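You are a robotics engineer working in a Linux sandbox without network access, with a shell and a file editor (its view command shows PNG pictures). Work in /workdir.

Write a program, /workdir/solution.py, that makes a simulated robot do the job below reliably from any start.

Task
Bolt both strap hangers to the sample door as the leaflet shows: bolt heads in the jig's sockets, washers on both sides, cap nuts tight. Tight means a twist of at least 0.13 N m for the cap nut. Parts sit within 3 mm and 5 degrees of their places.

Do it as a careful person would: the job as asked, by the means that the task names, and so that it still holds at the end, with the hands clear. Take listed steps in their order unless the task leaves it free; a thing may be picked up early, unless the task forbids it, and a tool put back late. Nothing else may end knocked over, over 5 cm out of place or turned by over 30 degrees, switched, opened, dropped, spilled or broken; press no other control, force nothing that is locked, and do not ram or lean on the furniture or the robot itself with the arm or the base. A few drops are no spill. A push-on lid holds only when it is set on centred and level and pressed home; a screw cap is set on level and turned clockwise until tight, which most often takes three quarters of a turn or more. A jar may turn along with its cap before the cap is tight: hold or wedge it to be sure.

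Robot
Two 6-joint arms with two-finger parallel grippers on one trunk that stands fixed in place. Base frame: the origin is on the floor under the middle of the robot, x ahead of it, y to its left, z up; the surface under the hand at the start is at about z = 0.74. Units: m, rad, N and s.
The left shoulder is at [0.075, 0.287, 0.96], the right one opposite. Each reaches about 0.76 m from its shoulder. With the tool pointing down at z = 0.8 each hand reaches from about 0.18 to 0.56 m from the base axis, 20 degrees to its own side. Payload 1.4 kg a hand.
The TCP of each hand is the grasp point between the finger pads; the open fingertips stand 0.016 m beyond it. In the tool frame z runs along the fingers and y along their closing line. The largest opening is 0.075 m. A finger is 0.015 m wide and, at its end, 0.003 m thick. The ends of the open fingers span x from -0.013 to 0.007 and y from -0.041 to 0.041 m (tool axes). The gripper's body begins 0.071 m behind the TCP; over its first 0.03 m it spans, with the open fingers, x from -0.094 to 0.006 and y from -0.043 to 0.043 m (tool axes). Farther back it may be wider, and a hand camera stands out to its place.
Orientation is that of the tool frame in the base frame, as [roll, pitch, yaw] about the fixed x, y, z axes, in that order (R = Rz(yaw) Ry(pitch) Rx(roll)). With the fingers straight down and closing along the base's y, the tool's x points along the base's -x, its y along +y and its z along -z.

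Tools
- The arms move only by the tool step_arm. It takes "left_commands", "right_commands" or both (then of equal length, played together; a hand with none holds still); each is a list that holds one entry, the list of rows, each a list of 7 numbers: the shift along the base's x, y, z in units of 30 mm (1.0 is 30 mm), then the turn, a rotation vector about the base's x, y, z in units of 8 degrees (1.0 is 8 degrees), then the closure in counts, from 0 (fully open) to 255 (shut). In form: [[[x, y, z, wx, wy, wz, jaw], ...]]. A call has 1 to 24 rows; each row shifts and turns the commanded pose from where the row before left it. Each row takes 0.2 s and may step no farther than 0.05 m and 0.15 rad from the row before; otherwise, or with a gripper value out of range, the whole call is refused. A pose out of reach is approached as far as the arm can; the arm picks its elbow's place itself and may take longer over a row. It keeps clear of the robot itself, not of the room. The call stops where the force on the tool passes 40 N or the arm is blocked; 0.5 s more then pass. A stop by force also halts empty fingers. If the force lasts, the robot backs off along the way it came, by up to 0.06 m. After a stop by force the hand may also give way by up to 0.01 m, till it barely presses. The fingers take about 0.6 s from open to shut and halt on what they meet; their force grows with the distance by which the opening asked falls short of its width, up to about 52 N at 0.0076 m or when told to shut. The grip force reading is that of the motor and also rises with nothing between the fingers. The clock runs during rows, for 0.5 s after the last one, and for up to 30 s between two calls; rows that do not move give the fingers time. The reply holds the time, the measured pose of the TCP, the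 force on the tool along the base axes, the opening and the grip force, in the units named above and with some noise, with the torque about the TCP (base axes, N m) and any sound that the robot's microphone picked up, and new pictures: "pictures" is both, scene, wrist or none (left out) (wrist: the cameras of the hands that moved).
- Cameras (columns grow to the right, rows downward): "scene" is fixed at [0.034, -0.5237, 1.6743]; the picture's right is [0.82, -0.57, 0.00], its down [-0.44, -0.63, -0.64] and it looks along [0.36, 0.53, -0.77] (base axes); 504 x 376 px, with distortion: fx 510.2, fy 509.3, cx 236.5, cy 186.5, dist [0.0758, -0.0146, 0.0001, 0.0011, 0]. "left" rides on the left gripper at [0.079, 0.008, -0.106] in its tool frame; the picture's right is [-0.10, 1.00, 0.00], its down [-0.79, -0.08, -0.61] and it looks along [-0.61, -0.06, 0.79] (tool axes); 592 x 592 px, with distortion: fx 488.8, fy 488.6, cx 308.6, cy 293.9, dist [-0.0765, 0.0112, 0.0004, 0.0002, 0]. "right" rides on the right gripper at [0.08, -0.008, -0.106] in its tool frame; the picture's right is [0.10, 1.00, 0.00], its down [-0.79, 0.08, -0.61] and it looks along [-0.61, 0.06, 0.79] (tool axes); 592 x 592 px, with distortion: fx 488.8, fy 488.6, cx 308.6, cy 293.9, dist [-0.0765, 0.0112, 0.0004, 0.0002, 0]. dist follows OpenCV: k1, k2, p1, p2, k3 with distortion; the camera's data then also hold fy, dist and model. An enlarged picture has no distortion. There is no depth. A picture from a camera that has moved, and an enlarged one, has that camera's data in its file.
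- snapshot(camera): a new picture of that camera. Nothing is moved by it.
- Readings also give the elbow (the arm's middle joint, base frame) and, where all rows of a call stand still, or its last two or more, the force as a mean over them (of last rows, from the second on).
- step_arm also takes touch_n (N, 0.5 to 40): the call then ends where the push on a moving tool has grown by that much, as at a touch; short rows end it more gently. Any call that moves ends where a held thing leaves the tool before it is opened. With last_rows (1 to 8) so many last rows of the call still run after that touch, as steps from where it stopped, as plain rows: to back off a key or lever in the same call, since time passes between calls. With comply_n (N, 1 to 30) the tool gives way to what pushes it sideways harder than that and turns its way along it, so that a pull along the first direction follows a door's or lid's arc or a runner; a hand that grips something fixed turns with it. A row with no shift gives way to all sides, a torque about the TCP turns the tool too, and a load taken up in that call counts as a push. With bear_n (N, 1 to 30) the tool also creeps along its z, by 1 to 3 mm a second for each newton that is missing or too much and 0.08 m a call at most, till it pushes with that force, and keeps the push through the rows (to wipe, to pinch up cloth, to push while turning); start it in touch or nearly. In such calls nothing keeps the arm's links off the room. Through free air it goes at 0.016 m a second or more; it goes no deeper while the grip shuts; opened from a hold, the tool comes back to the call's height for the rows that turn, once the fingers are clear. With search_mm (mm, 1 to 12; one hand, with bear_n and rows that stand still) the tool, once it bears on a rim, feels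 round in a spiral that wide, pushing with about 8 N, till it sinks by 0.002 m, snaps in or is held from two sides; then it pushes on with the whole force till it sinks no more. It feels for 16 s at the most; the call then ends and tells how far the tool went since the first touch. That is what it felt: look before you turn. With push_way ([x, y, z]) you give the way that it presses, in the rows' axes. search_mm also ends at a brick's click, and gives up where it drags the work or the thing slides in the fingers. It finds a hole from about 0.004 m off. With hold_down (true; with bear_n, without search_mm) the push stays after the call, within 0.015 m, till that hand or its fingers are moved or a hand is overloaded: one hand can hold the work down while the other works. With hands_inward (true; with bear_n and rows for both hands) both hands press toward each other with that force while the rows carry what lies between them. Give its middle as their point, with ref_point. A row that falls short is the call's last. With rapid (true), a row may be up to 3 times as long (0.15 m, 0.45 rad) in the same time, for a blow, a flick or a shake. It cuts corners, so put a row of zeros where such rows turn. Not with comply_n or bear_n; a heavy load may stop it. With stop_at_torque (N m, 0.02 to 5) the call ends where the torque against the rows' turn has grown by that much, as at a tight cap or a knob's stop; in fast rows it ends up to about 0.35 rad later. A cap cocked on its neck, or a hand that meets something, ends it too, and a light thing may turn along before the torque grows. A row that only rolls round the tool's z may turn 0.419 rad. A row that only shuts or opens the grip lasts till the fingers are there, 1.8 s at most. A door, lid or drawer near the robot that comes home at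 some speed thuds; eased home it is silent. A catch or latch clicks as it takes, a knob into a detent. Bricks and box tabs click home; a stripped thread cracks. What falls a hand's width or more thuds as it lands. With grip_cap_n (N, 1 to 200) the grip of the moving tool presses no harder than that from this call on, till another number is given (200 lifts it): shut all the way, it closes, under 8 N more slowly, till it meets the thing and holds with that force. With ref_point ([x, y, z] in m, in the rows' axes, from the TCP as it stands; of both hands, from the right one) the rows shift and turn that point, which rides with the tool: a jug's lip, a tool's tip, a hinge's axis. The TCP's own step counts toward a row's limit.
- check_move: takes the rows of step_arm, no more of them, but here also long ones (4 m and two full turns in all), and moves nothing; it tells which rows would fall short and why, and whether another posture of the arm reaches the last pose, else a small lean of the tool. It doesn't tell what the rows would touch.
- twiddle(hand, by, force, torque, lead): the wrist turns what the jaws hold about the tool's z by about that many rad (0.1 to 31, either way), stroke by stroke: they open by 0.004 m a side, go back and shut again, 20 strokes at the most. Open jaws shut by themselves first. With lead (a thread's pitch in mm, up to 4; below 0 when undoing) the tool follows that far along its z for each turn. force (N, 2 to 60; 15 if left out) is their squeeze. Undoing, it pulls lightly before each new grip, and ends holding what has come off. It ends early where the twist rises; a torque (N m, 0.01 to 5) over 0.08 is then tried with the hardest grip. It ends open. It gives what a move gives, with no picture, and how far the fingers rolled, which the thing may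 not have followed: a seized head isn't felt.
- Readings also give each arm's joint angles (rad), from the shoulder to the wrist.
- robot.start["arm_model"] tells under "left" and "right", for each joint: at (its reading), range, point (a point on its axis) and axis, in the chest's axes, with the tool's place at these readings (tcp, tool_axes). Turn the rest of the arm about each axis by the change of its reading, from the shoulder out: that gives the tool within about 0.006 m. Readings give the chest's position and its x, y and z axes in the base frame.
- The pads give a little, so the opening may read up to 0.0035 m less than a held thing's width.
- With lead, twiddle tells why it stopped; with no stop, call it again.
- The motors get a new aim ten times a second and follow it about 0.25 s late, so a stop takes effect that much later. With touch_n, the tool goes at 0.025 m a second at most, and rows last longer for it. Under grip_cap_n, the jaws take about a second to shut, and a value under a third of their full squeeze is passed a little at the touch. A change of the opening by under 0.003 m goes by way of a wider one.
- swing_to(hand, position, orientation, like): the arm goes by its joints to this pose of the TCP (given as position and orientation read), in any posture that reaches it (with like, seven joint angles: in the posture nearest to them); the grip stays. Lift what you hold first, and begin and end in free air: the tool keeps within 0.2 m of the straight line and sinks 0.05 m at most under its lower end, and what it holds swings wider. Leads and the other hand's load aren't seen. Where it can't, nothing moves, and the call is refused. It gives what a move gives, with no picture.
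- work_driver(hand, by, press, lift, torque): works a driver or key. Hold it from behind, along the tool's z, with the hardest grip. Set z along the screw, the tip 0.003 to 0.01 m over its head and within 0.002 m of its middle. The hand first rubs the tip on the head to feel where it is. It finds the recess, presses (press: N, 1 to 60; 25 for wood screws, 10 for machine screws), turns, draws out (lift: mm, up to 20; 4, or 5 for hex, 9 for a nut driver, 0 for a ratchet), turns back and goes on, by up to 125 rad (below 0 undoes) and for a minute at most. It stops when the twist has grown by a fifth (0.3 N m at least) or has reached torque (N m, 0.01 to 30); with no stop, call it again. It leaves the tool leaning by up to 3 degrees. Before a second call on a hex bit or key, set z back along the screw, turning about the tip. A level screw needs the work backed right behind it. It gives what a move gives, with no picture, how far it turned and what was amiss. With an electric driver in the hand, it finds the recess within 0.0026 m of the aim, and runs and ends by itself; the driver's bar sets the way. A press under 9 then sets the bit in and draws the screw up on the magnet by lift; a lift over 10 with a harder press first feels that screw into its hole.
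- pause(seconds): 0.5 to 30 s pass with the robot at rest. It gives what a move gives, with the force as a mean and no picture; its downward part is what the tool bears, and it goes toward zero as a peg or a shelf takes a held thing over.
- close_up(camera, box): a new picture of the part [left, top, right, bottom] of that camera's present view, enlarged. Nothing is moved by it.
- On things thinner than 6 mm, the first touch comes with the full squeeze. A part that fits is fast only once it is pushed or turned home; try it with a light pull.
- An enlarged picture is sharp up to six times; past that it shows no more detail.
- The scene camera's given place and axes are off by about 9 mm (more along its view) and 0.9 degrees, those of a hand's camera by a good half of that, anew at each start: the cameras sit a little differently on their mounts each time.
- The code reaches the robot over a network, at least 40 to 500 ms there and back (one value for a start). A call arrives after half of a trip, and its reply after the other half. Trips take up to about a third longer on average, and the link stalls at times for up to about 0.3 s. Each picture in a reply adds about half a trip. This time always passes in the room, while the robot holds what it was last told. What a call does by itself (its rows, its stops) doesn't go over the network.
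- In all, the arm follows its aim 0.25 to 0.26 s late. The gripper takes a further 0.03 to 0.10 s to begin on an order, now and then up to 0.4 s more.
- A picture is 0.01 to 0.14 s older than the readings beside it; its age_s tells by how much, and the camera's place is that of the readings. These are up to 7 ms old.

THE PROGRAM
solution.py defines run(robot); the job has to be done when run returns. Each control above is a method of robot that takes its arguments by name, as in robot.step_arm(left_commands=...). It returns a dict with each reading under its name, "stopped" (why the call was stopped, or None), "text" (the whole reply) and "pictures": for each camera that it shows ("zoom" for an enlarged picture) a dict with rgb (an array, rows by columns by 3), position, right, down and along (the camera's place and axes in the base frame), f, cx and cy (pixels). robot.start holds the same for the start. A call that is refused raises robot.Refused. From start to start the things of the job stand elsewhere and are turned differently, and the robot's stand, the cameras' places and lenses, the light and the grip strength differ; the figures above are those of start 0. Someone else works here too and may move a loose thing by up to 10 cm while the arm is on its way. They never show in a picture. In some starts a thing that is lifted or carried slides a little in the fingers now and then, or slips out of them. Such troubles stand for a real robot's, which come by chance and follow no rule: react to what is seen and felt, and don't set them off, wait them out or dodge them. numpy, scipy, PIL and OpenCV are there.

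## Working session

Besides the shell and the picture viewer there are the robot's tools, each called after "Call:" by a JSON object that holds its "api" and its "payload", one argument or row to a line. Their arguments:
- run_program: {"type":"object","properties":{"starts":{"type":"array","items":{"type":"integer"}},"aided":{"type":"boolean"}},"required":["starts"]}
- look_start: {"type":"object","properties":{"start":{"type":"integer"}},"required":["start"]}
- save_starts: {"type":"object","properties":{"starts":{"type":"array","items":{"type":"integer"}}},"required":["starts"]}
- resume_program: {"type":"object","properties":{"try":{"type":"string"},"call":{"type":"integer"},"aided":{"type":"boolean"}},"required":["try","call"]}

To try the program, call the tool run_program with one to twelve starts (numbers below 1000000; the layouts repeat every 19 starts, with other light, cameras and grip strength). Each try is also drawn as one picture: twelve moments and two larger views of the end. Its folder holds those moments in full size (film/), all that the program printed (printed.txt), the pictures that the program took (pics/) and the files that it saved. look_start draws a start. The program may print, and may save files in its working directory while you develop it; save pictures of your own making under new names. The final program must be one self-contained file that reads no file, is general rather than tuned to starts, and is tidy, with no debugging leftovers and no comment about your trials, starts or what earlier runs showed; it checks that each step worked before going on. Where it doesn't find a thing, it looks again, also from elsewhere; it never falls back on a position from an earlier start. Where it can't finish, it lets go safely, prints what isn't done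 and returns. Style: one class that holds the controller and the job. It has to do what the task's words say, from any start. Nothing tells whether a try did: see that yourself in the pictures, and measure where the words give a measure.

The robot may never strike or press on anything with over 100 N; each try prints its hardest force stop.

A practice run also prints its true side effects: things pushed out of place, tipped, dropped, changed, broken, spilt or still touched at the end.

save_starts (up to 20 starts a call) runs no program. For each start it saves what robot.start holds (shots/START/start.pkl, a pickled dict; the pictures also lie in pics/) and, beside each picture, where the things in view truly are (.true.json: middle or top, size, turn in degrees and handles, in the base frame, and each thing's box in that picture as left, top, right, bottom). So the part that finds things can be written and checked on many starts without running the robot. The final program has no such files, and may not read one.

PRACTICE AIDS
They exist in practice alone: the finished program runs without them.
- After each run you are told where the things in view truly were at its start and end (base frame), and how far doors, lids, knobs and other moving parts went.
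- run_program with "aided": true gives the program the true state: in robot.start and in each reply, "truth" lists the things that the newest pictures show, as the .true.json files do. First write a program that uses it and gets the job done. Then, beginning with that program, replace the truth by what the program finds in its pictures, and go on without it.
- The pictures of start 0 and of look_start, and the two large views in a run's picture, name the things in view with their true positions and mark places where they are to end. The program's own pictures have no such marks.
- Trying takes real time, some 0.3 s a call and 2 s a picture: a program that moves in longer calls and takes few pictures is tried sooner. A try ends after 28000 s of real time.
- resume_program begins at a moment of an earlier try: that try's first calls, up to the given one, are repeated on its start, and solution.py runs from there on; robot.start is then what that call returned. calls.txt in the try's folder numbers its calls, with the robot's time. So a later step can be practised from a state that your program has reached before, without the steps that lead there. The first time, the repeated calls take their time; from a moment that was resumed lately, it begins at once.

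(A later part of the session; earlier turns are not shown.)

Call:
{"api": "run_program", "payload": {
  "starts": [54,55,56,57,58,59,60,61,62,68,69,70]
}}

```text
start 54: the program ran to its end; ended at 2811 s after 1203 calls; force stops 0; side effects: none; picture: runs/020_start54/film.png
truly, at the start (base frame, m): sample door middle [0.459, 0.363, 0.77], turned -104.0 degrees; strap hanger middle [0.666, 0.387, 0.756], turned 0.0 degrees; strap hanger middle [0.751, 0.387, 0.756], turned 0.0 degrees; door bolt middle [0.516, -0.118, 0.77], turned -84.0 degrees; black washer middle [0.456, -0.12, 0.762], turned -88.0 degrees; black washer middle [0.401, -0.122, 0.762], turned -88.0 degrees; door bolt middle [0.517, -0.166, 0.77], turned -97.0 degrees; black washer middle [0.457, -0.168, 0.762], turned -88.0 degrees; black washer middle [0.402, -0.17, 0.762], turned -88.0 degrees; door bolt middle [0.519, -0.214, 0.77], turned -74.0 degrees; black washer middle [0.459, -0.216, 0.762], turned -88.0 degrees; black washer middle [0.404, -0.218, 0.762], turned -88.0 degrees; door bolt middle [0.521, -0.262, 0.77], turned -90.0 degrees; black washer middle [0.461, -0.264, 0.762], turned -88.0 degrees; black washer middle [0.406, -0.266, 0.762], turned -88.0 degrees; cap nut middle [0.346, -0.124, 0.762], turned -88.0 degrees
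truly, at the end (base frame, m): sample door middle [0.517, 0.055, 0.787], turned -90.0 degrees; strap hanger middle [0.606, -0.045, 0.779], turned -90.0 degrees; strap hanger middle [0.606, 0.155, 0.779], turned -90.0 degrees; black washer middle [0.533, 0.155, 0.791], turned -59.0 degrees; black washer middle [0.593, 0.155, 0.791], turned -51.0 degrees; black washer middle [0.593, -0.045, 0.791], turned -80.0 degrees; black washer middle [0.533, -0.045, 0.791], turned -75.0 degrees; cap nut middle [0.593, 0.155, 0.802], turned 19.0 degrees; cap nut middle [0.533, 0.155, 0.802], turned 13.0 degrees; cap nut middle [0.533, -0.045, 0.802], turned 4.0 degrees; cap nut middle [0.593, -0.045, 0.802], turned 50.0 degrees; bolt board middle [0.433, -0.193, 0.752], turned -88.0 degrees; middle plank middle [0.538, -0.379, 0.747], turned -90.0 degrees; knob plank middle [0.542, -0.452, 0.747], turned -91.0 degrees; edge plank middle [0.538, -0.525, 0.747], turned -89.0 degrees; middle plank middle [0.542, -0.598, 0.747], turned -90.0 degrees
Both hangers are bolted on, and all four nuts are tight.
calls 1203 clock 2811.2 real 5761 cpu 241

start 55: the program ran to its end; ended at 2685 s after 1203 calls; force stops 0; side effects: none; picture: runs/020_start55/film.png
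truly, at the start (base frame, m): sample door middle [0.399, 0.353, 0.77], turned -110.0 degrees; strap hanger middle [0.698, 0.393, 0.756], turned 15.0 degrees; strap hanger middle [0.78, 0.415, 0.756], turned 15.0 degrees; door bolt middle [0.617, -0.161, 0.77], turned -103.0 degrees; black washer middle [0.559, -0.144, 0.762], turned -107.0 degrees; black washer middle [0.507, -0.128, 0.762], turned -107.0 degrees; door bolt middle [0.603, -0.207, 0.77], turned -116.0 degrees; black washer middle [0.546, -0.19, 0.762], turned -107.0 degrees; black washer middle [0.493, -0.174, 0.762], turned -107.0 degrees; door bolt middle [0.59, -0.253, 0.77], turned -93.0 degrees; black washer middle [0.532, -0.236, 0.762], turned -107.0 degrees; black washer middle [0.479, -0.22, 0.762], turned -107.0 degrees; door bolt middle [0.576, -0.299, 0.77], turned -109.0 degrees; black washer middle [0.518, -0.282, 0.762], turned -107.0 degrees; black washer middle [0.466, -0.266, 0.762], turned -107.0 degrees; cap nut middle [0.454, -0.113, 0.762], turned -107.0 degrees
truly, at the end (base frame, m): sample door middle [0.518, 0.055, 0.787], turned -90.0 degrees; strap hanger middle [0.607, -0.045, 0.779], turned -90.0 degrees; strap hanger middle [0.607, 0.155, 0.779], turned -90.0 degrees; black washer middle [0.593, 0.155, 0.791], turned -41.0 degrees; black washer middle [0.533, -0.045, 0.791], turned -89.0 degrees; black washer middle [0.533, 0.155, 0.791], turned -41.0 degrees; black washer middle [0.593, -0.045, 0.791], turned -87.0 degrees; cap nut middle [0.593, 0.155, 0.802], turned 23.0 degrees; cap nut middle [0.533, 0.155, 0.802], turned 14.0 degrees; cap nut middle [0.533, -0.045, 0.802], turned 8.0 degrees; cap nut middle [0.593, -0.045, 0.802], turned 3.0 degrees;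 middle plank middle [0.538, -0.379, 0.747], turned -90.0 degrees; knob plank middle [0.542, -0.452, 0.747], turned -91.0 degrees; bolt board middle [0.515, -0.206, 0.752], turned -107.0 degrees; edge plank middle [0.538, -0.525, 0.747], turned -89.0 degrees; middle plank middle [0.542, -0.598, 0.747], turned -90.0 degrees
Setback: a hanger is not where it was.
Both hangers are bolted on, and all four nuts are tight.
calls 1203 clock 2685.2 real 5509 cpu 247

start 56: the program ran to its end; ended at 2566 s after 1203 calls; force stops 0; side effects: none; picture: runs/020_start56/film.png
truly, at the start (base frame, m): sample door middle [0.448, 0.357, 0.77], turned -97.0 degrees; strap hanger middle [0.673, 0.383, 0.756], turned 2.0 degrees; strap hanger middle [0.758, 0.387, 0.756], turned 2.0 degrees; door bolt middle [0.554, -0.168, 0.77], turned -98.0 degrees; black washer middle [0.496, -0.155, 0.762], turned -102.0 degrees; black washer middle [0.442, -0.144, 0.762], turned -102.0 degrees; door bolt middle [0.544, -0.215, 0.77], turned -111.0 degrees; black washer middle [0.486, -0.202, 0.762], turned -102.0 degrees; black washer middle [0.432, -0.191, 0.762], turned -102.0 degrees; door bolt middle [0.534, -0.262, 0.77], turned -88.0 degrees; black washer middle [0.475, -0.249, 0.762], turned -102.0 degrees; black washer middle [0.422, -0.237, 0.762], turned -102.0 degrees; door bolt middle [0.524, -0.309, 0.77], turned -104.0 degrees; black washer middle [0.465, -0.296, 0.762], turned -102.0 degrees; black washer middle [0.411, -0.284, 0.762], turned -102.0 degrees; cap nut middle [0.388, -0.132, 0.762], turned -102.0 degrees
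truly, at the end (base frame, m): sample door middle [0.517, 0.055, 0.787], turned -90.0 degrees; strap hanger middle [0.607, -0.045, 0.779], turned -90.0 degrees; strap hanger middle [0.606, 0.155, 0.779], turned -90.0 degrees; black washer middle [0.593, 0.155, 0.791], turned -45.0 degrees; black washer middle [0.533, -0.045, 0.791], turned -90.0 degrees; black washer middle [0.533, 0.155, 0.791], turned -40.0 degrees; black washer middle [0.593, -0.046, 0.791], turned -81.0 degrees; cap nut middle [0.593, 0.155, 0.802], turned -5.0 degrees; cap nut middle [0.533, 0.155, 0.802], turned 14.0 degrees; cap nut middle [0.533, -0.045, 0.802], turned 8.0 degrees; cap nut middle [0.593, -0.045, 0.802], turned 3.0 degrees; bolt board middle [0.456, -0.22, 0.752], turned -102.0 degrees; middle plank middle [0.538, -0.379, 0.747], turned -90.0 degrees; knob plank middle [0.542, -0.452, 0.747], turned -91.0 degrees; edge plank middle [0.538, -0.525, 0.747], turned -89.0 degrees; middle plank middle [0.542, -0.598, 0.747], turned -90.0 degrees
Setback: the right arm was stopped: stopped in row 8 (right hand): the held thing left the tool; the commanded pose is now the measured one.
Setback: a nut is not where it was.
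Both hangers are bolted on, and all four nuts are tight.
calls 1203 clock 2565.8 real 5357 cpu 246

start 57: the program ran to its end; ended at 2390 s after 1210 calls; force stops 0; side effects: none; picture: runs/020_start57/film.png
truly, at the start (base frame, m): sample door middle [0.398, 0.349, 0.77], turned -89.0 degrees; strap hanger middle [0.697, 0.378, 0.756], turned 1.0 degrees; strap hanger middle [0.782, 0.379, 0.756], turned 1.0 degrees; door bolt middle [0.578, -0.137, 0.77], turned -77.0 degrees; black washer middle [0.519, -0.146, 0.762], turned -81.0 degrees; black washer middle [0.465, -0.155, 0.762], turned -81.0 degrees; door bolt middle [0.586, -0.184, 0.77], turned -90.0 degrees; black washer middle [0.527, -0.194, 0.762], turned -81.0 degrees; black washer middle [0.472, -0.203, 0.762], turned -81.0 degrees; door bolt middle [0.594, -0.232, 0.77], turned -67.0 degrees; black washer middle [0.534, -0.241, 0.762], turned -81.0 degrees; black washer middle [0.48, -0.25, 0.762], turned -81.0 degrees; door bolt middle [0.601, -0.279, 0.77], turned -83.0 degrees; black washer middle [0.542, -0.289, 0.762], turned -81.0 degrees; black washer middle [0.487, -0.297, 0.762], turned -81.0 degrees; cap nut middle [0.411, -0.164, 0.762], turned -81.0 degrees
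truly, at the end (base frame, m): sample door middle [0.518, 0.055, 0.787], turned -90.0 degrees; strap hanger middle [0.606, -0.046, 0.779], turned -90.0 degrees; strap hanger middle [0.607, 0.155, 0.779], turned -90.0 degrees; black washer middle [0.533, 0.155, 0.791], turned -44.0 degrees; black washer middle [0.593, 0.155, 0.791], turned -36.0 degrees; black washer middle [0.593, -0.045, 0.791], turned -64.0 degrees; black washer middle [0.533, -0.045, 0.791], turned -62.0 degrees; cap nut middle [0.593, 0.155, 0.802], turned 25.0 degrees; cap nut middle [0.533, 0.155, 0.802], turned 81.0 degrees; cap nut middle [0.533, -0.045, 0.802], turned 66.0 degrees; cap nut middle [0.593, -0.045, 0.802], turned 66.0 degrees; middle plank middle [0.538, -0.379, 0.747], turned -90.0 degrees; bolt board middle [0.505, -0.221, 0.752], turned -81.0 degrees; knob plank middle [0.542, -0.452, 0.747], turned -91.0 degrees; edge plank middle [0.538, -0.525, 0.747], turned -89.0 degrees; middle plank middle [0.542, -0.598, 0.747], turned -90.0 degrees
Setback: a washer is not where it was.
Both hangers are bolted on, and all four nuts are tight.
calls 1210 clock 2390.0 real 5300 cpu 234

start 58: the program ran to its end; ended at 1096 s after 704 calls; force stops 4, the hardest at 40 N; side effects: none; picture: runs/020_start58/film.png
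truly, at the start (base frame, m): sample door middle [0.406, 0.348, 0.77], turned -103.0 degrees; strap hanger middle [0.68, 0.39, 0.756], turned -4.0 degrees; strap hanger middle [0.764, 0.384, 0.756], turned -4.0 degrees; door bolt middle [0.565, -0.111, 0.77], turned -76.0 degrees; black washer middle [0.506, -0.122, 0.762], turned -80.0 degrees; black washer middle [0.452, -0.131, 0.762], turned -80.0 degrees; door bolt middle [0.573, -0.159, 0.77], turned -89.0 degrees; black washer middle [0.514, -0.169, 0.762], turned -80.0 degrees; black washer middle [0.46, -0.178, 0.762], turned -80.0 degrees; door bolt middle [0.582, -0.206, 0.77], turned -66.0 degrees; black washer middle [0.522, -0.216, 0.762], turned -80.0 degrees; black washer middle [0.468, -0.226, 0.762], turned -80.0 degrees; door bolt middle [0.59, -0.253, 0.77], turned -82.0 degrees; black washer middle [0.531, -0.264, 0.762], turned -80.0 degrees; black washer middle [0.476, -0.273, 0.762], turned -80.0 degrees; cap nut middle [0.398, -0.141, 0.762], turned -80.0 degrees
truly, at the end (base frame, m): sample door middle [0.519, 0.054, 0.787], turned -90.0 degrees; strap hanger middle [0.607, -0.045, 0.779], turned -90.0 degrees; strap hanger middle [0.607, 0.154, 0.779], turned -90.0 degrees; door bolt middle [0.594, 0.155, 0.78], turned -30.0 degrees; door bolt middle [0.534, 0.155, 0.78], turned -30.0 degrees; black washer middle [0.514, -0.169, 0.762], turned -80.0 degrees; black washer middle [0.397, 0.111, 0.741], turned -40.0 degrees; door bolt middle [0.533, -0.045, 0.78], turned -30.0 degrees; black washer middle [0.593, -0.046, 0.791], turned -65.0 degrees; black washer middle [0.534, -0.046, 0.791], turned -64.0 degrees; door bolt middle [0.593, -0.045, 0.78], turned -90.0 degrees; cap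 nut middle [0.398, -0.141, 0.762], turned -80.0 degrees; cap nut middle [0.406, -0.188, 0.762], turned -63.0 degrees; cap nut middle [0.414, -0.235, 0.762], turned -46.0 degrees; cap nut middle [0.422, -0.282, 0.762], turned -29.0 degrees; middle plank middle [0.538, -0.379, 0.747], turned -90.0 degrees
Setback: a washer is not where it was.
Setback: a washer is not in the hand.
Setback: the left arm was stopped: stopped in row 3 (left hand): the force on the tool passed its limit at 40 N (the readings are from after the stop); the commanded pose is now the measured one.
Setback: a washer is not in the hand.
Setback: the left arm was stopped: stopped in row 5 (left hand): the force on the tool passed its limit at 40 N (the readings are from after the stop); the commanded pose is now the measured one.
Setback: the left arm was stopped: stopped in row 3 (left hand): the force on the tool passed its limit at 40 N (the readings are from after the stop); the commanded pose is now the measured one.
Setback: the left arm was stopped: stopped in row 4 (left hand): the force on the tool passed its limit at 40 N (the readings are from after the stop); the commanded pose is now the measured one.
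Stopped: a washer could not be fitted.
Not fitted: 2 x washer, 4 x nut.
calls 704 clock 1095.5 real 2270 cpu 154

start 59: the program ran to its end; ended at 825 s after 277 calls; force stops 0; side effects: none; picture: runs/020_start59/film.png
truly, at the start (base frame, m): sample door middle [0.446, 0.341, 0.77], turned -97.0 degrees; strap hanger middle [0.711, 0.419, 0.756], turned 3.0 degrees; strap hanger middle [0.795, 0.424, 0.756], turned 3.0 degrees; door bolt middle [0.495, -0.124, 0.77], turned -77.0 degrees; black washer middle [0.436, -0.133, 0.762], turned -81.0 degrees; black washer middle [0.382, -0.142, 0.762], turned -81.0 degrees; door bolt middle [0.503, -0.171, 0.77], turned -90.0 degrees; black washer middle [0.444, -0.181, 0.762], turned -81.0 degrees; black washer middle [0.39, -0.19, 0.762], turned -81.0 degrees; door bolt middle [0.511, -0.218, 0.77], turned -67.0 degrees; black washer middle [0.452, -0.228, 0.762], turned -81.0 degrees; black washer middle [0.397, -0.237, 0.762], turned -81.0 degrees; door bolt middle [0.519, -0.266, 0.77], turned -83.0 degrees; black washer middle [0.46, -0.276, 0.762], turned -81.0 degrees; black washer middle [0.405, -0.285, 0.762], turned -81.0 degrees; cap nut middle [0.328, -0.151, 0.762], turned -81.0 degrees
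truly, at the end (base frame, m): sample door middle [0.446, 0.341, 0.77], turned -97.0 degrees; strap hanger middle [0.711, 0.419, 0.756], turned 3.0 degrees; strap hanger middle [0.795, 0.424, 0.756], turned 3.0 degrees; door bolt middle [0.593, 0.155, 0.78], turned -31.0 degrees; black washer middle [0.436, -0.133, 0.762], turned -81.0 degrees; black washer middle [0.382, -0.142, 0.762], turned -81.0 degrees; door bolt middle [0.538, -0.166, 0.752], turned -141.0 degrees; black washer middle [0.444, -0.181, 0.762], turned -81.0 degrees; black washer middle [0.39, -0.19, 0.762], turned -81.0 degrees; door bolt middle [0.533, -0.045, 0.78], turned -29.0 degrees; black washer middle [0.452, -0.228, 0.762], turned -81.0 degrees; black washer middle [0.397, -0.237, 0.762], turned -81.0 degrees; door bolt middle [0.593, -0.045, 0.78], turned -29.0 degrees; black washer middle [0.46, -0.276, 0.762], turned -81.0 degrees; black washer middle [0.405, -0.285, 0.762], turned -81.0 degrees; cap nut middle [0.328, -0.151, 0.762], turned -81.0 degrees
Setback: the right arm was stopped: stopped in row 8 (right hand): the held thing left the tool; the commanded pose is now the measured one.
Setback: a bolt is not where it was.
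Setback: a bolt is not where it was.
Setback: a bolt is not where it was.
Setback: a bolt is not where it was.
Setback: a bolt is not where it was.
Setback: a bolt is not where it was.
Stopped: a bolt could not be fitted.
Not fitted: 1 x door, 2 x hanger, 1 x bolt, 8 x washer, 4 x nut.
calls 277 clock 824.5 real 1419 cpu 432

start 60: the program ran to its end; ended at 2538 s after 1315 calls; force stops 0; side effects: none; picture: runs/020_start60/film.png
truly, at the start (base frame, m): sample door middle [0.503, 0.385, 0.77], turned -85.0 degrees; strap hanger middle [0.675, 0.391, 0.756], turned 7.0 degrees; strap hanger middle [0.759, 0.401, 0.756], turned 7.0 degrees; door bolt middle [0.604, -0.142, 0.77], turned -84.0 degrees; black washer middle [0.544, -0.144, 0.762], turned -88.0 degrees; black washer middle [0.489, -0.145, 0.762], turned -88.0 degrees; door bolt middle [0.605, -0.19, 0.77], turned -97.0 degrees; black washer middle [0.545, -0.192, 0.762], turned -88.0 degrees; black washer middle [0.49, -0.193, 0.762], turned -88.0 degrees; door bolt middle [0.607, -0.238, 0.77], turned -74.0 degrees; black washer middle [0.547, -0.24, 0.762], turned -88.0 degrees; black washer middle [0.492, -0.241, 0.762], turned -88.0 degrees; door bolt middle [0.608, -0.286, 0.77], turned -90.0 degrees; black washer middle [0.548, -0.288, 0.762], turned -88.0 degrees; black washer middle [0.493, -0.289, 0.762], turned -88.0 degrees; cap nut middle [0.434, -0.147, 0.762], turned -88.0 degrees
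truly, at the end (base frame, m): sample door middle [0.518, 0.054, 0.787], turned -90.0 degrees; strap hanger middle [0.607, -0.045, 0.779], turned -90.0 degrees; strap hanger middle [0.607, 0.154, 0.779], turned -90.0 degrees; black washer middle [0.593, 0.155, 0.791], turned -35.0 degrees; black washer middle [0.533, 0.154, 0.791], turned -42.0 degrees; black washer middle [0.593, -0.045, 0.791], turned -73.0 degrees; black washer middle [0.533, -0.045, 0.791], turned -74.0 degrees; cap nut middle [0.593, 0.155, 0.802], turned 21.0 degrees; cap nut middle [0.533, 0.155, 0.802], turned 77.0 degrees; cap nut middle [0.533, -0.045, 0.802], turned 63.0 degrees; cap nut middle [0.593, -0.045, 0.802], turned 60.0 degrees; middle plank middle [0.538, -0.379, 0.747], turned -90.0 degrees; knob plank middle [0.542, -0.452, 0.747], turned -91.0 degrees; bolt board middle [0.521, -0.217, 0.752], turned -88.0 degrees; edge plank middle [0.538, -0.525, 0.747], turned -89.0 degrees; middle plank middle [0.542, -0.598, 0.747], turned -90.0 degrees
Setback: the left arm was stopped: stopped in row 8 (left hand): the held thing left the tool; the commanded pose is now the measured one.
Both hangers are bolted on, and all four nuts are tight.
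calls 1315 clock 2537.6 real 5544 cpu 267

start 61: the program ran to its end; ended at 2565 s after 1304 calls; force stops 0; side effects: none; picture: runs/020_start61/film.png
truly, at the start (base frame, m): sample door middle [0.529, 0.354, 0.77], turned -92.0 degrees; strap hanger middle [0.702, 0.385, 0.756], turned 12.0 degrees; strap hanger middle [0.785, 0.403, 0.756], turned 12.0 degrees; door bolt middle [0.577, -0.16, 0.77], turned -87.0 degrees; black washer middle [0.517, -0.159, 0.762], turned -91.0 degrees; black washer middle [0.462, -0.158, 0.762], turned -91.0 degrees; door bolt middle [0.576, -0.208, 0.77], turned -100.0 degrees; black washer middle [0.516, -0.207, 0.762], turned -91.0 degrees; black washer middle [0.461, -0.206, 0.762], turned -91.0 degrees; door bolt middle [0.576, -0.256, 0.77], turned -77.0 degrees; black washer middle [0.516, -0.255, 0.762], turned -91.0 degrees; black washer middle [0.461, -0.254, 0.762], turned -91.0 degrees; door bolt middle [0.575, -0.304, 0.77], turned -93.0 degrees; black washer middle [0.515, -0.303, 0.762], turned -91.0 degrees; black washer middle [0.46, -0.302, 0.762], turned -91.0 degrees; cap nut middle [0.407, -0.157, 0.762], turned -91.0 degrees
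truly, at the end (base frame, m): sample door middle [0.518, 0.055, 0.787], turned -90.0 degrees; strap hanger middle [0.607, -0.045, 0.779], turned -90.0 degrees; strap hanger middle [0.607, 0.155, 0.779], turned -91.0 degrees; black washer middle [0.593, 0.155, 0.791], turned -43.0 degrees; black washer middle [0.533, 0.155, 0.791], turned -42.0 degrees; black washer middle [0.593, -0.046, 0.791], turned -73.0 degrees; black washer middle [0.533, -0.045, 0.791], turned -67.0 degrees; cap nut middle [0.593, 0.155, 0.802], turned 22.0 degrees; cap nut middle [0.533, 0.155, 0.802], turned 81.0 degrees; cap nut middle [0.533, -0.045, 0.802], turned 6.0 degrees; cap nut middle [0.593, -0.045, 0.802], turned 63.0 degrees; bolt board middle [0.491, -0.231, 0.752], turned -91.0 degrees; middle plank middle [0.538, -0.379, 0.747], turned -90.0 degrees; knob plank middle [0.542, -0.452, 0.747], turned -91.0 degrees; edge plank middle [0.538, -0.525, 0.747], turned -89.0 degrees; middle plank middle [0.542, -0.598, 0.747], turned -90.0 degrees
Setback: a washer is not in the hand.
Setback: a door is not in the hand.
Both hangers are bolted on, and all four nuts are tight.
calls 1304 clock 2565.1 real 5440 cpu 253

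start 62: the program ran to its end; ended at 2291 s after 1174 calls; force stops 0; side effects: none; picture: runs/020_start62/film.png
truly, at the start (base frame, m): sample door middle [0.517, 0.341, 0.77], turned -96.0 degrees; strap hanger middle [0.709, 0.389, 0.756], turned -3.0 degrees; strap hanger middle [0.794, 0.386, 0.756], turned -3.0 degrees; door bolt middle [0.546, -0.126, 0.77], turned -81.0 degrees; black washer middle [0.486, -0.131, 0.762], turned -85.0 degrees; black washer middle [0.431, -0.136, 0.762], turned -85.0 degrees; door bolt middle [0.55, -0.174, 0.77], turned -94.0 degrees; black washer middle [0.49, -0.179, 0.762], turned -85.0 degrees; black washer middle [0.435, -0.184, 0.762], turned -85.0 degrees; door bolt middle [0.554, -0.222, 0.77], turned -71.0 degrees; black washer middle [0.494, -0.227, 0.762], turned -85.0 degrees; black washer middle [0.44, -0.232, 0.762], turned -85.0 degrees; door bolt middle [0.558, -0.27, 0.77], turned -87.0 degrees; black washer middle [0.499, -0.275, 0.762], turned -85.0 degrees; black washer middle [0.444, -0.28, 0.762], turned -85.0 degrees; cap nut middle [0.376, -0.141, 0.762], turned -85.0 degrees
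truly, at the end (base frame, m): sample door middle [0.518, 0.055, 0.787], turned -90.0 degrees; strap hanger middle [0.607, -0.046, 0.779], turned -90.0 degrees; strap hanger middle [0.606, 0.155, 0.779], turned -90.0 degrees; black washer middle [0.533, 0.155, 0.791], turned -133.0 degrees; black washer middle [0.593, 0.155, 0.791], turned -50.0 degrees; black washer middle [0.593, -0.045, 0.791], turned -70.0 degrees; black washer middle [0.533, -0.045, 0.791], turned -69.0 degrees; cap nut middle [0.593, 0.155, 0.802], turned 25.0 degrees; cap nut middle [0.533, 0.155, 0.802], turned 17.0 degrees; cap nut middle [0.533, -0.045, 0.802], turned 4.0 degrees; cap nut middle [0.593, -0.045, 0.802], turned 62.0 degrees; bolt board middle [0.467, -0.205, 0.752], turned -85.0 degrees; middle plank middle [0.538, -0.379, 0.747], turned -90.0 degrees; knob plank middle [0.542, -0.452, 0.747], turned -91.0 degrees; edge plank middle [0.538, -0.525, 0.747], turned -89.0 degrees; middle plank middle [0.542, -0.598, 0.747], turned -90.0 degrees
Setback: a washer is not in the hand.
Both hangers are bolted on, and all four nuts are tight.
calls 1174 clock 2290.6 real 4900 cpu 218

start 68: the program ran to its end; ended at 2371 s after 1172 calls; force stops 0; side effects: none; picture: runs/020_start68/film.png
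truly, at the start (base frame, m): sample door middle [0.494, 0.374, 0.77], turned -96.0 degrees; strap hanger middle [0.695, 0.414, 0.756], turned -16.0 degrees; strap hanger middle [0.777, 0.39, 0.756], turned -16.0 degrees; door bolt middle [0.565, -0.158, 0.77], turned -89.0 degrees; black washer middle [0.505, -0.154, 0.762], turned -93.0 degrees; black washer middle [0.45, -0.151, 0.762], turned -93.0 degrees; door bolt middle [0.563, -0.206, 0.77], turned -102.0 degrees; black washer middle [0.503, -0.202, 0.762], turned -93.0 degrees; black washer middle [0.448, -0.199, 0.762], turned -93.0 degrees; door bolt middle [0.56, -0.253, 0.77], turned -79.0 degrees; black washer middle [0.5, -0.25, 0.762], turned -93.0 degrees; black washer middle [0.445, -0.247, 0.762], turned -93.0 degrees; door bolt middle [0.557, -0.301, 0.77], turned -95.0 degrees; black washer middle [0.497, -0.298, 0.762], turned -93.0 degrees; black washer middle [0.442, -0.295, 0.762], turned -93.0 degrees; cap nut middle [0.396, -0.148, 0.762], turned -93.0 degrees
truly, at the end (base frame, m): sample door middle [0.518, 0.055, 0.787], turned -90.0 degrees; strap hanger middle [0.606, -0.045, 0.779], turned -90.0 degrees; strap hanger middle [0.606, 0.155, 0.779], turned -90.0 degrees; black washer middle [0.593, 0.155, 0.791], turned -38.0 degrees; black washer middle [0.533, -0.045, 0.791], turned -90.0 degrees; black washer middle [0.593, -0.045, 0.791], turned -75.0 degrees; black washer middle [0.533, 0.155, 0.791], turned -39.0 degrees; cap nut middle [0.593, 0.155, 0.802], turned 24.0 degrees; cap nut middle [0.533, 0.155, 0.802], turned 14.0 degrees; cap nut middle [0.533, -0.045, 0.802], turned 5.0 degrees; cap nut middle [0.593, -0.045, 0.802], turned 64.0 degrees; bolt board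 middle [0.476, -0.225, 0.752], turned -93.0 degrees; middle plank middle [0.538, -0.379, 0.747], turned -90.0 degrees; knob plank middle [0.542, -0.452, 0.747], turned -91.0 degrees; edge plank middle [0.538, -0.525, 0.747], turned -89.0 degrees; middle plank middle [0.542, -0.598, 0.747], turned -90.0 degrees
Both hangers are bolted on, and all four nuts are tight.
calls 1172 clock 2371.3 real 4890 cpu 226

start 69: the program ran to its end; ended at 2363 s after 1236 calls; force stops 1, the hardest at 40 N; side effects: none; picture: runs/020_start69/film.png
truly, at the start (base frame, m): sample door middle [0.451, 0.345, 0.77], turned -97.0 degrees; strap hanger middle [0.728, 0.39, 0.756], turned 23.0 degrees; strap hanger middle [0.806, 0.423, 0.756], turned 23.0 degrees; door bolt middle [0.57, -0.147, 0.77], turned -86.0 degrees; black washer middle [0.51, -0.146, 0.762], turned -90.0 degrees; black washer middle [0.455, -0.146, 0.762], turned -90.0 degrees; door bolt middle [0.57, -0.195, 0.77], turned -99.0 degrees; black washer middle [0.51, -0.194, 0.762], turned -90.0 degrees; black washer middle [0.455, -0.194, 0.762], turned -90.0 degrees; door bolt middle [0.57, -0.243, 0.77], turned -76.0 degrees; black washer middle [0.51, -0.242, 0.762], turned -90.0 degrees; black washer middle [0.455, -0.242, 0.762], turned -90.0 degrees; door bolt middle [0.569, -0.291, 0.77], turned -92.0 degrees; black washer middle [0.509, -0.29, 0.762], turned -90.0 degrees; black washer middle [0.454, -0.29, 0.762], turned -90.0 degrees; cap nut middle [0.4, -0.146, 0.762], turned -90.0 degrees
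truly, at the end (base frame, m): sample door middle [0.518, 0.055, 0.787], turned -90.0 degrees; strap hanger middle [0.607, -0.046, 0.779], turned -90.0 degrees; strap hanger middle [0.607, 0.155, 0.779], turned -90.0 degrees; black washer middle [0.593, 0.155, 0.791], turned -36.0 degrees; black washer middle [0.533, 0.155, 0.791], turned -38.0 degrees; black washer middle [0.593, -0.045, 0.791], turned -73.0 degrees; black washer middle [0.533, -0.045, 0.791], turned -74.0 degrees; cap nut middle [0.593, 0.155, 0.802], turned 24.0 degrees; cap nut middle [0.533, 0.155, 0.802], turned 80.0 degrees; cap nut middle [0.533, -0.045, 0.802], turned 5.0 degrees; cap nut middle [0.593, -0.045, 0.802], turned 63.0 degrees; bolt board middle [0.485, -0.218, 0.752], turned -90.0 degrees; middle plank middle [0.538, -0.379, 0.747], turned -90.0 degrees; knob plank middle [0.542, -0.452, 0.747], turned -91.0 degrees; edge plank middle [0.538, -0.525, 0.747], turned -89.0 degrees; middle plank middle [0.542, -0.598, 0.747], turned -90.0 degrees
Setback: the left arm was stopped: stopped in row 3 (left hand): the force on the tool passed its limit at 40 N (the readings are from after the stop); the commanded pose is now the measured one.
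Both hangers are bolted on, and all four nuts are tight.
calls 1236 clock 2362.7 real 4935 cpu 241

start 70: the program ran to its end; ended at 2893 s after 1247 calls; force stops 0; side effects: none; picture: runs/020_start70/film.png
truly, at the start (base frame, m): sample door middle [0.456, 0.358, 0.77], turned -93.0 degrees; strap hanger middle [0.706, 0.406, 0.756], turned -11.0 degrees; strap hanger middle [0.789, 0.39, 0.756], turned -11.0 degrees; door bolt middle [0.509, -0.156, 0.77], turned -101.0 degrees; black washer middle [0.451, -0.141, 0.762], turned -105.0 degrees; black washer middle [0.398, -0.127, 0.762], turned -105.0 degrees; door bolt middle [0.496, -0.203, 0.77], turned -114.0 degrees; black washer middle [0.438, -0.187, 0.762], turned -105.0 degrees; black washer middle [0.385, -0.173, 0.762], turned -105.0 degrees; door bolt middle [0.484, -0.249, 0.77], turned -91.0 degrees; black washer middle [0.426, -0.234, 0.762], turned -105.0 degrees; black washer middle [0.373, -0.219, 0.762], turned -105.0 degrees; door bolt middle [0.472, -0.295, 0.77], turned -107.0 degrees; black washer middle [0.414, -0.28, 0.762], turned -105.0 degrees; black washer middle [0.361, -0.266, 0.762], turned -105.0 degrees; cap nut middle [0.344, -0.112, 0.762], turned -105.0 degrees
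truly, at the end (base frame, m): sample door middle [0.518, 0.054, 0.787], turned -90.0 degrees; strap hanger middle [0.607, -0.045, 0.779], turned -90.0 degrees; strap hanger middle [0.607, 0.154, 0.779], turned -91.0 degrees; black washer middle [0.593, 0.154, 0.791], turned -75.0 degrees; black washer middle [0.533, -0.045, 0.791], turned -85.0 degrees; black washer middle [0.533, 0.155, 0.791], turned -67.0 degrees; black washer middle [0.593, -0.045, 0.791], turned -88.0 degrees; cap nut middle [0.593, 0.155, 0.802], turned 19.0 degrees; cap nut middle [0.533, 0.155, 0.802], turned 16.0 degrees; cap nut middle [0.533, -0.045, 0.802], turned 2.0 degrees; cap nut middle [0.593, -0.045, 0.802], turned 63.0 degrees; bolt board middle [0.408, -0.204, 0.752], turned -105.0 degrees; middle plank middle [0.538, -0.379, 0.747], turned -90.0 degrees; knob plank middle [0.542, -0.452, 0.747], turned -91.0 degrees; edge plank middle [0.538, -0.525, 0.747], turned -89.0 degrees; middle plank middle [0.542, -0.598, 0.747], turned -90.0 degrees
Both hangers are bolted on, and all four nuts are tight.
calls 1247 clock 2892.4 real 5783 cpu 234
```

```bash
cd /workdir; cp -r src src_020; rm -rf runs/017_*/ov/*.pkl; df -h . | tail -1; for s in 58 59 69 61 62 56 60; do echo == $s; grep -E -B2 -A2 "SETBACK" <(grep -E "PICK|SETBACK|FOUND|FETCH|in hand|sunk|RESULT" runs/020_start$s/log.txt) | cut -c1-130; done; for s in 54 60; do grep -E "RECHECK|TIGHT" runs/020_start$s/log.txt | awk '/RECHECK/{f=1} f' | cut -c1-100; done
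```

```text
/dev/vda        252G   30G   52G  37% /
== 58
551 825s RESULT washer [np.float64(60.82466708512114), False] [ 0.38  0.22  0.    0.01 -0.01  1.54]
551 825s PICK left washer [339.86  35.   740.4 ] -43 27
554 835s SETBACK a washer is not where it was
563 849s FOUND washer [394.97 115.46 739.78] tilt 0
563 849s PICK left washer [394.97 115.46 739.78] -29 27
604 919s SETBACK a washer is not in the hand
613 933s FOUND washer [392.93 115.76 739.88] tilt 0
613 933s PICK left washer [392.93 115.76 739.88] -29 27
617 947s SETBACK the left arm was stopped: stopped in row 3 (left hand): the force on the tool passed its limit at 40 N (the readi
625 958s FOUND washer [393.21 115.52 739.57] tilt 0
625 958s PICK left washer [393.21 115.52 739.57] -29 27
665 1025s SETBACK a washer is not in the hand
673 1035s FOUND washer [392.78 115.74 739.94] tilt 0
673 1035s PICK left washer [392.78 115.74 739.94] -29 27
676 1043s SETBACK the left arm was stopped: stopped in row 5 (left hand): the force on the tool passed its limit at 40 N (the read
684 1055s FOUND washer [392.95 115.78 740.61] tilt 0
684 1055s PICK left washer [392.95 115.78 740.61] -29 27
687 1064s SETBACK the left arm was stopped: stopped in row 3 (left hand): the force on the tool passed its limit at 40 N (the read
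695 1076s FOUND washer [392.62 115.54 739.81] tilt 0
695 1076s PICK left washer [392.62 115.54 739.81] -29 27
698 1083s SETBACK the left arm was stopped: stopped in row 4 (left hand): the force on the tool passed its limit at 40 N (the read
== 59
116 199s RESULT bolt [np.float64(50.02830456276612), False] [-0.09 -0.01  0.   -0.01 -0.04  2.44]
116 199s PICK right bolt [ 498.13 -174.74  748.15] 16 15
125 216s SETBACK the right arm was stopped: stopped in row 8 (right hand): the held thing left the tool; the commanded pose is now
177 449s FOUND bolt [ 418.19 -405.09  738.48] tilt 90
178 484s PICK right bolt [ 418.19 -405.09  738.48] -89 45
181 491s SETBACK a bolt is not where it was
195 526s FOUND bolt [ 421.38 -434.46  738.24] tilt 89
196 546s PICK right bolt [ 421.38 -434.46  738.24] 267 35
199 553s SETBACK a bolt is not where it was
207 567s FOUND bolt [ 422.49 -434.82  736.95] tilt 89
207 567s PICK right bolt [ 422.49 -434.82  736.95] 267 35
209 590s SETBACK a bolt is not where it was
217 603s FOUND bolt [ 417.31 -404.92  739.68] tilt 89
217 603s PICK right bolt [ 417.31 -404.92  739.68] -89 45
219 626s SETBACK a bolt is not where it was
245 710s FOUND bolt [ 421.47 -434.8   738.61] tilt 90
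246 729s PICK right bolt [ 421.47 -434.8   738.61] 268 35
249 736s SETBACK a bolt is not where it was
269 790s FOUND bolt [ 420.84 -434.16  738.63] tilt 89
269 790s PICK right bolt [ 420.84 -434.16  738.63] 268 35
271 810s SETBACK a bolt is not where it was
== 69
561 832s RESULT washer [np.float64(57.6774438808715), False] [ 0.56 -0.58  0.01  0.01 -0.    0.39]
561 832s PICK left washer [342.21  28.82 740.57] -44 30
567 844s SETBACK the left arm was stopped: stopped in row 3 (left hand): the force on the tool passed its limit at 40 N (the readi
576 860s FOUND washer [342.22  30.44 740.1 ] tilt 1
576 860s PICK left washer [342.22  30.44 740.1 ] -44 30
== 61
218 324s RESULT washer [np.float64(33.38248532049021), False] [-0.25  0.36 -0.01  0.44 -0.36  0.17]
218 324s PICK left washer [ 454.29 -156.06  760.94] -49 36
231 348s SETBACK a washer is not in the hand
246 369s FOUND washer [ 454.88 -156.41  760.61] tilt 2
246 369s PICK left washer [ 454.88 -156.41  760.61] -49 36
--
316 480s RESULT washer [np.float64(37.79850399285666), False] [ 0.57 -0.32  0.08 -0.05 -0.16  0.02]
316 480s PICK left door [520.97 356.47 740.  ] -2 24
327 497s SETBACK a door is not in the hand
334 507s FOUND door [518.8  357.1  740.56] tilt 0
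334 507s PICK left door [518.8  357.1  740.56] -2 24
== 62
564 829s RESULT washer [np.float64(60.85703580836064), False] [ 1.97 -0.66  0.01  0.01 -0.01  1.66]
564 829s PICK left washer [338.72  29.1  740.43] -44 15
576 850s SETBACK a washer is not in the hand
585 864s FOUND washer [323.43  48.92 740.46] tilt 0
585 864s PICK left washer [323.43  48.92 740.46] -44 15
== 56
15 35s PICK right bolt [ 526.27 -309.33  748.05] -1 36
26 56s  in hand [21.21  0.23 38.57] tilt 0.6 tip [-1.87 -0.65 26.6 ]
28 56s SETBACK the right arm was stopped: stopped in row 8 (right hand): the held thing left the tool; the commanded pose is now t
36 70s FOUND bolt [ 537.95 -309.87  746.17] tilt 0
36 70s PICK right bolt [ 537.95 -309.87  746.17] -1 36
--
624 1039s RESULT washer [np.float64(36.119552129723886), np.True_] [ 0.5  -0.51  0.64 -0.16  0.39 -0.02]
624 1039s PICK right nut [ 358.29 -275.48  751.91] 5 36
627 1049s SETBACK a nut is not where it was
637 1063s FOUND nut [ 383.52 -259.72  751.6 ] tilt 1
637 1063s PICK right nut [ 383.52 -259.72  751.6 ] 7 36
== 60
334 492s FOUND hanger [516.65 306.67 762.  ] tilt 0
334 492s PICK left hanger [516.65 306.67 762.  ] 71 15
344 507s SETBACK the left arm was stopped: stopped in row 8 (left hand): the held thing left the tool; the commanded pose is now t
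351 520s FOUND hanger [517.31 299.84 751.05] tilt 8
351 520s PICK left hanger [517.31 299.84 751.05] 69 23
1105 2626s RECHECK [ 30. 100.] -10.933624448986533
1122 2656s TIGHT 3 turned -0.3 [-0.03, -0.12, 0.45] [-0.9, -0.8, 0.0] gap 16.9
1123 2658s TIGHT 6 turned -2.8 [-0.04, 0.06, 0.57] [1.4, -1.4, 0.8] gap 16.9
1127 2662s RECHECK [-30. 100.] -15.808761049868389
1143 2694s TIGHT 3 turned -0.5 [0.08, -0.04, 0.35] [-0.5, -0.9, 0.4] gap 16.6
1144 2696s TIGHT 6 turned -2.1 [0.1, -0.01, 0.65] [0.0, -1.1, 1.0] gap 16.6
1145 2698s TIGHT 9 turned -4.9 [0.03, 0.0, 0.62] [-0.6, -1.3, -0.4] gap 16.6
1149 2702s RECHECK [ -30. -100.] 37.57456540155549
1168 2741s TIGHT 3 turned -0.5 [-0.12, -0.06, 0.35] [0.0, -0.4, 0.1] gap 16.7
1169 2743s TIGHT 6 turned -2.8 [-0.21, 0.0, 0.52] [5.4, 2.4, 0.9] gap 16.7
1170 2745s TIGHT 9 turned -5.4 [-0.04, -0.05, 0.63] [2.5, 0.5, -0.8] gap 16.7
1174 2748s RECHECK [  30. -100.] 33.10662013329338
1191 2784s TIGHT 3 turned -1.4 [-0.21, 0.05, 0.21] [5.5, 1.9, 0.2] gap 16.6
1192 2786s TIGHT 6 turned -4.4 [-0.08, 0.07, 0.26] [4.2, 1.9, -0.3] gap 16.6
1193 2788s TIGHT 9 turned -7.2 [-0.07, -0.03, 0.25] [3.1, 1.5, -0.4] gap 16.6
1194 2790s TIGHT 12 turned -10.0 [0.0, -0.03, 0.3] [1.0, 0.4, 0.4] gap 16.6
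1195 2792s TIGHT 15 turned -13.0 [-0.05, -0.06, 0.29] [-1.8, -0.9, 0.0] gap 16.6
1196 2794s TIGHT 18 turned -14.4 [0.12, -0.15, 0.62] [-9.1, -6.4, -3.3] gap 16.6
1197 2796s TIGHT 21 turned -16.9 [0.1, 0.04, 0.79] [-1.3, -3.2, -0.4] gap 16.9
1223 2397s RECHECK [ 30. 100.] -5.1035987999442
1240 2422s TIGHT 3 turned -0.3 [-0.09, -0.02, 0.45] [0.5, -0.9, -0.7] gap 16.9
1241 2423s TIGHT 6 turned -3.1 [0.01, -0.16, 0.5] [-2.5, -0.6, -1.6] gap 16.9
1245 2427s RECHECK [-30. 100.] -12.124039698156912
1260 2451s TIGHT 3 turned -0.5 [0.07, -0.13, 0.43] [0.3, -1.3, 0.1] gap 16.7
1261 2453s TIGHT 6 turned -2.5 [0.12, -0.05, 0.52] [1.1, -1.2, 0.9] gap 16.7
1265 2456s RECHECK [ -30. -100.] 35.05675658056602
1283 2486s TIGHT 3 turned -1.8 [-0.01, -0.05, 0.22] [-1.4, -0.9, 0.1] gap 16.7
1284 2487s TIGHT 6 turned -3.1 [-0.11, -0.21, 0.45] [-2.5, -3.0, 0.1] gap 16.7
1285 2489s TIGHT 9 turned -5.6 [-0.01, -0.16, 0.55] [-1.9, -1.8, -1.6] gap 16.7
1289 2492s RECHECK [  30. -100.] 33.013262794186154
1307 2521s TIGHT 3 turned -2.0 [0.09, -0.12, 0.1] [-0.2, -0.3, -0.6] gap 16.7
1308 2523s TIGHT 6 turned -3.4 [-0.06, -0.06, 0.46] [1.8, 0.2, 0.4] gap 16.7
1309 2524s TIGHT 9 turned -6.1 [-0.05, -0.07, 0.47] [3.4, -0.6, 0.2] gap 16.7
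```

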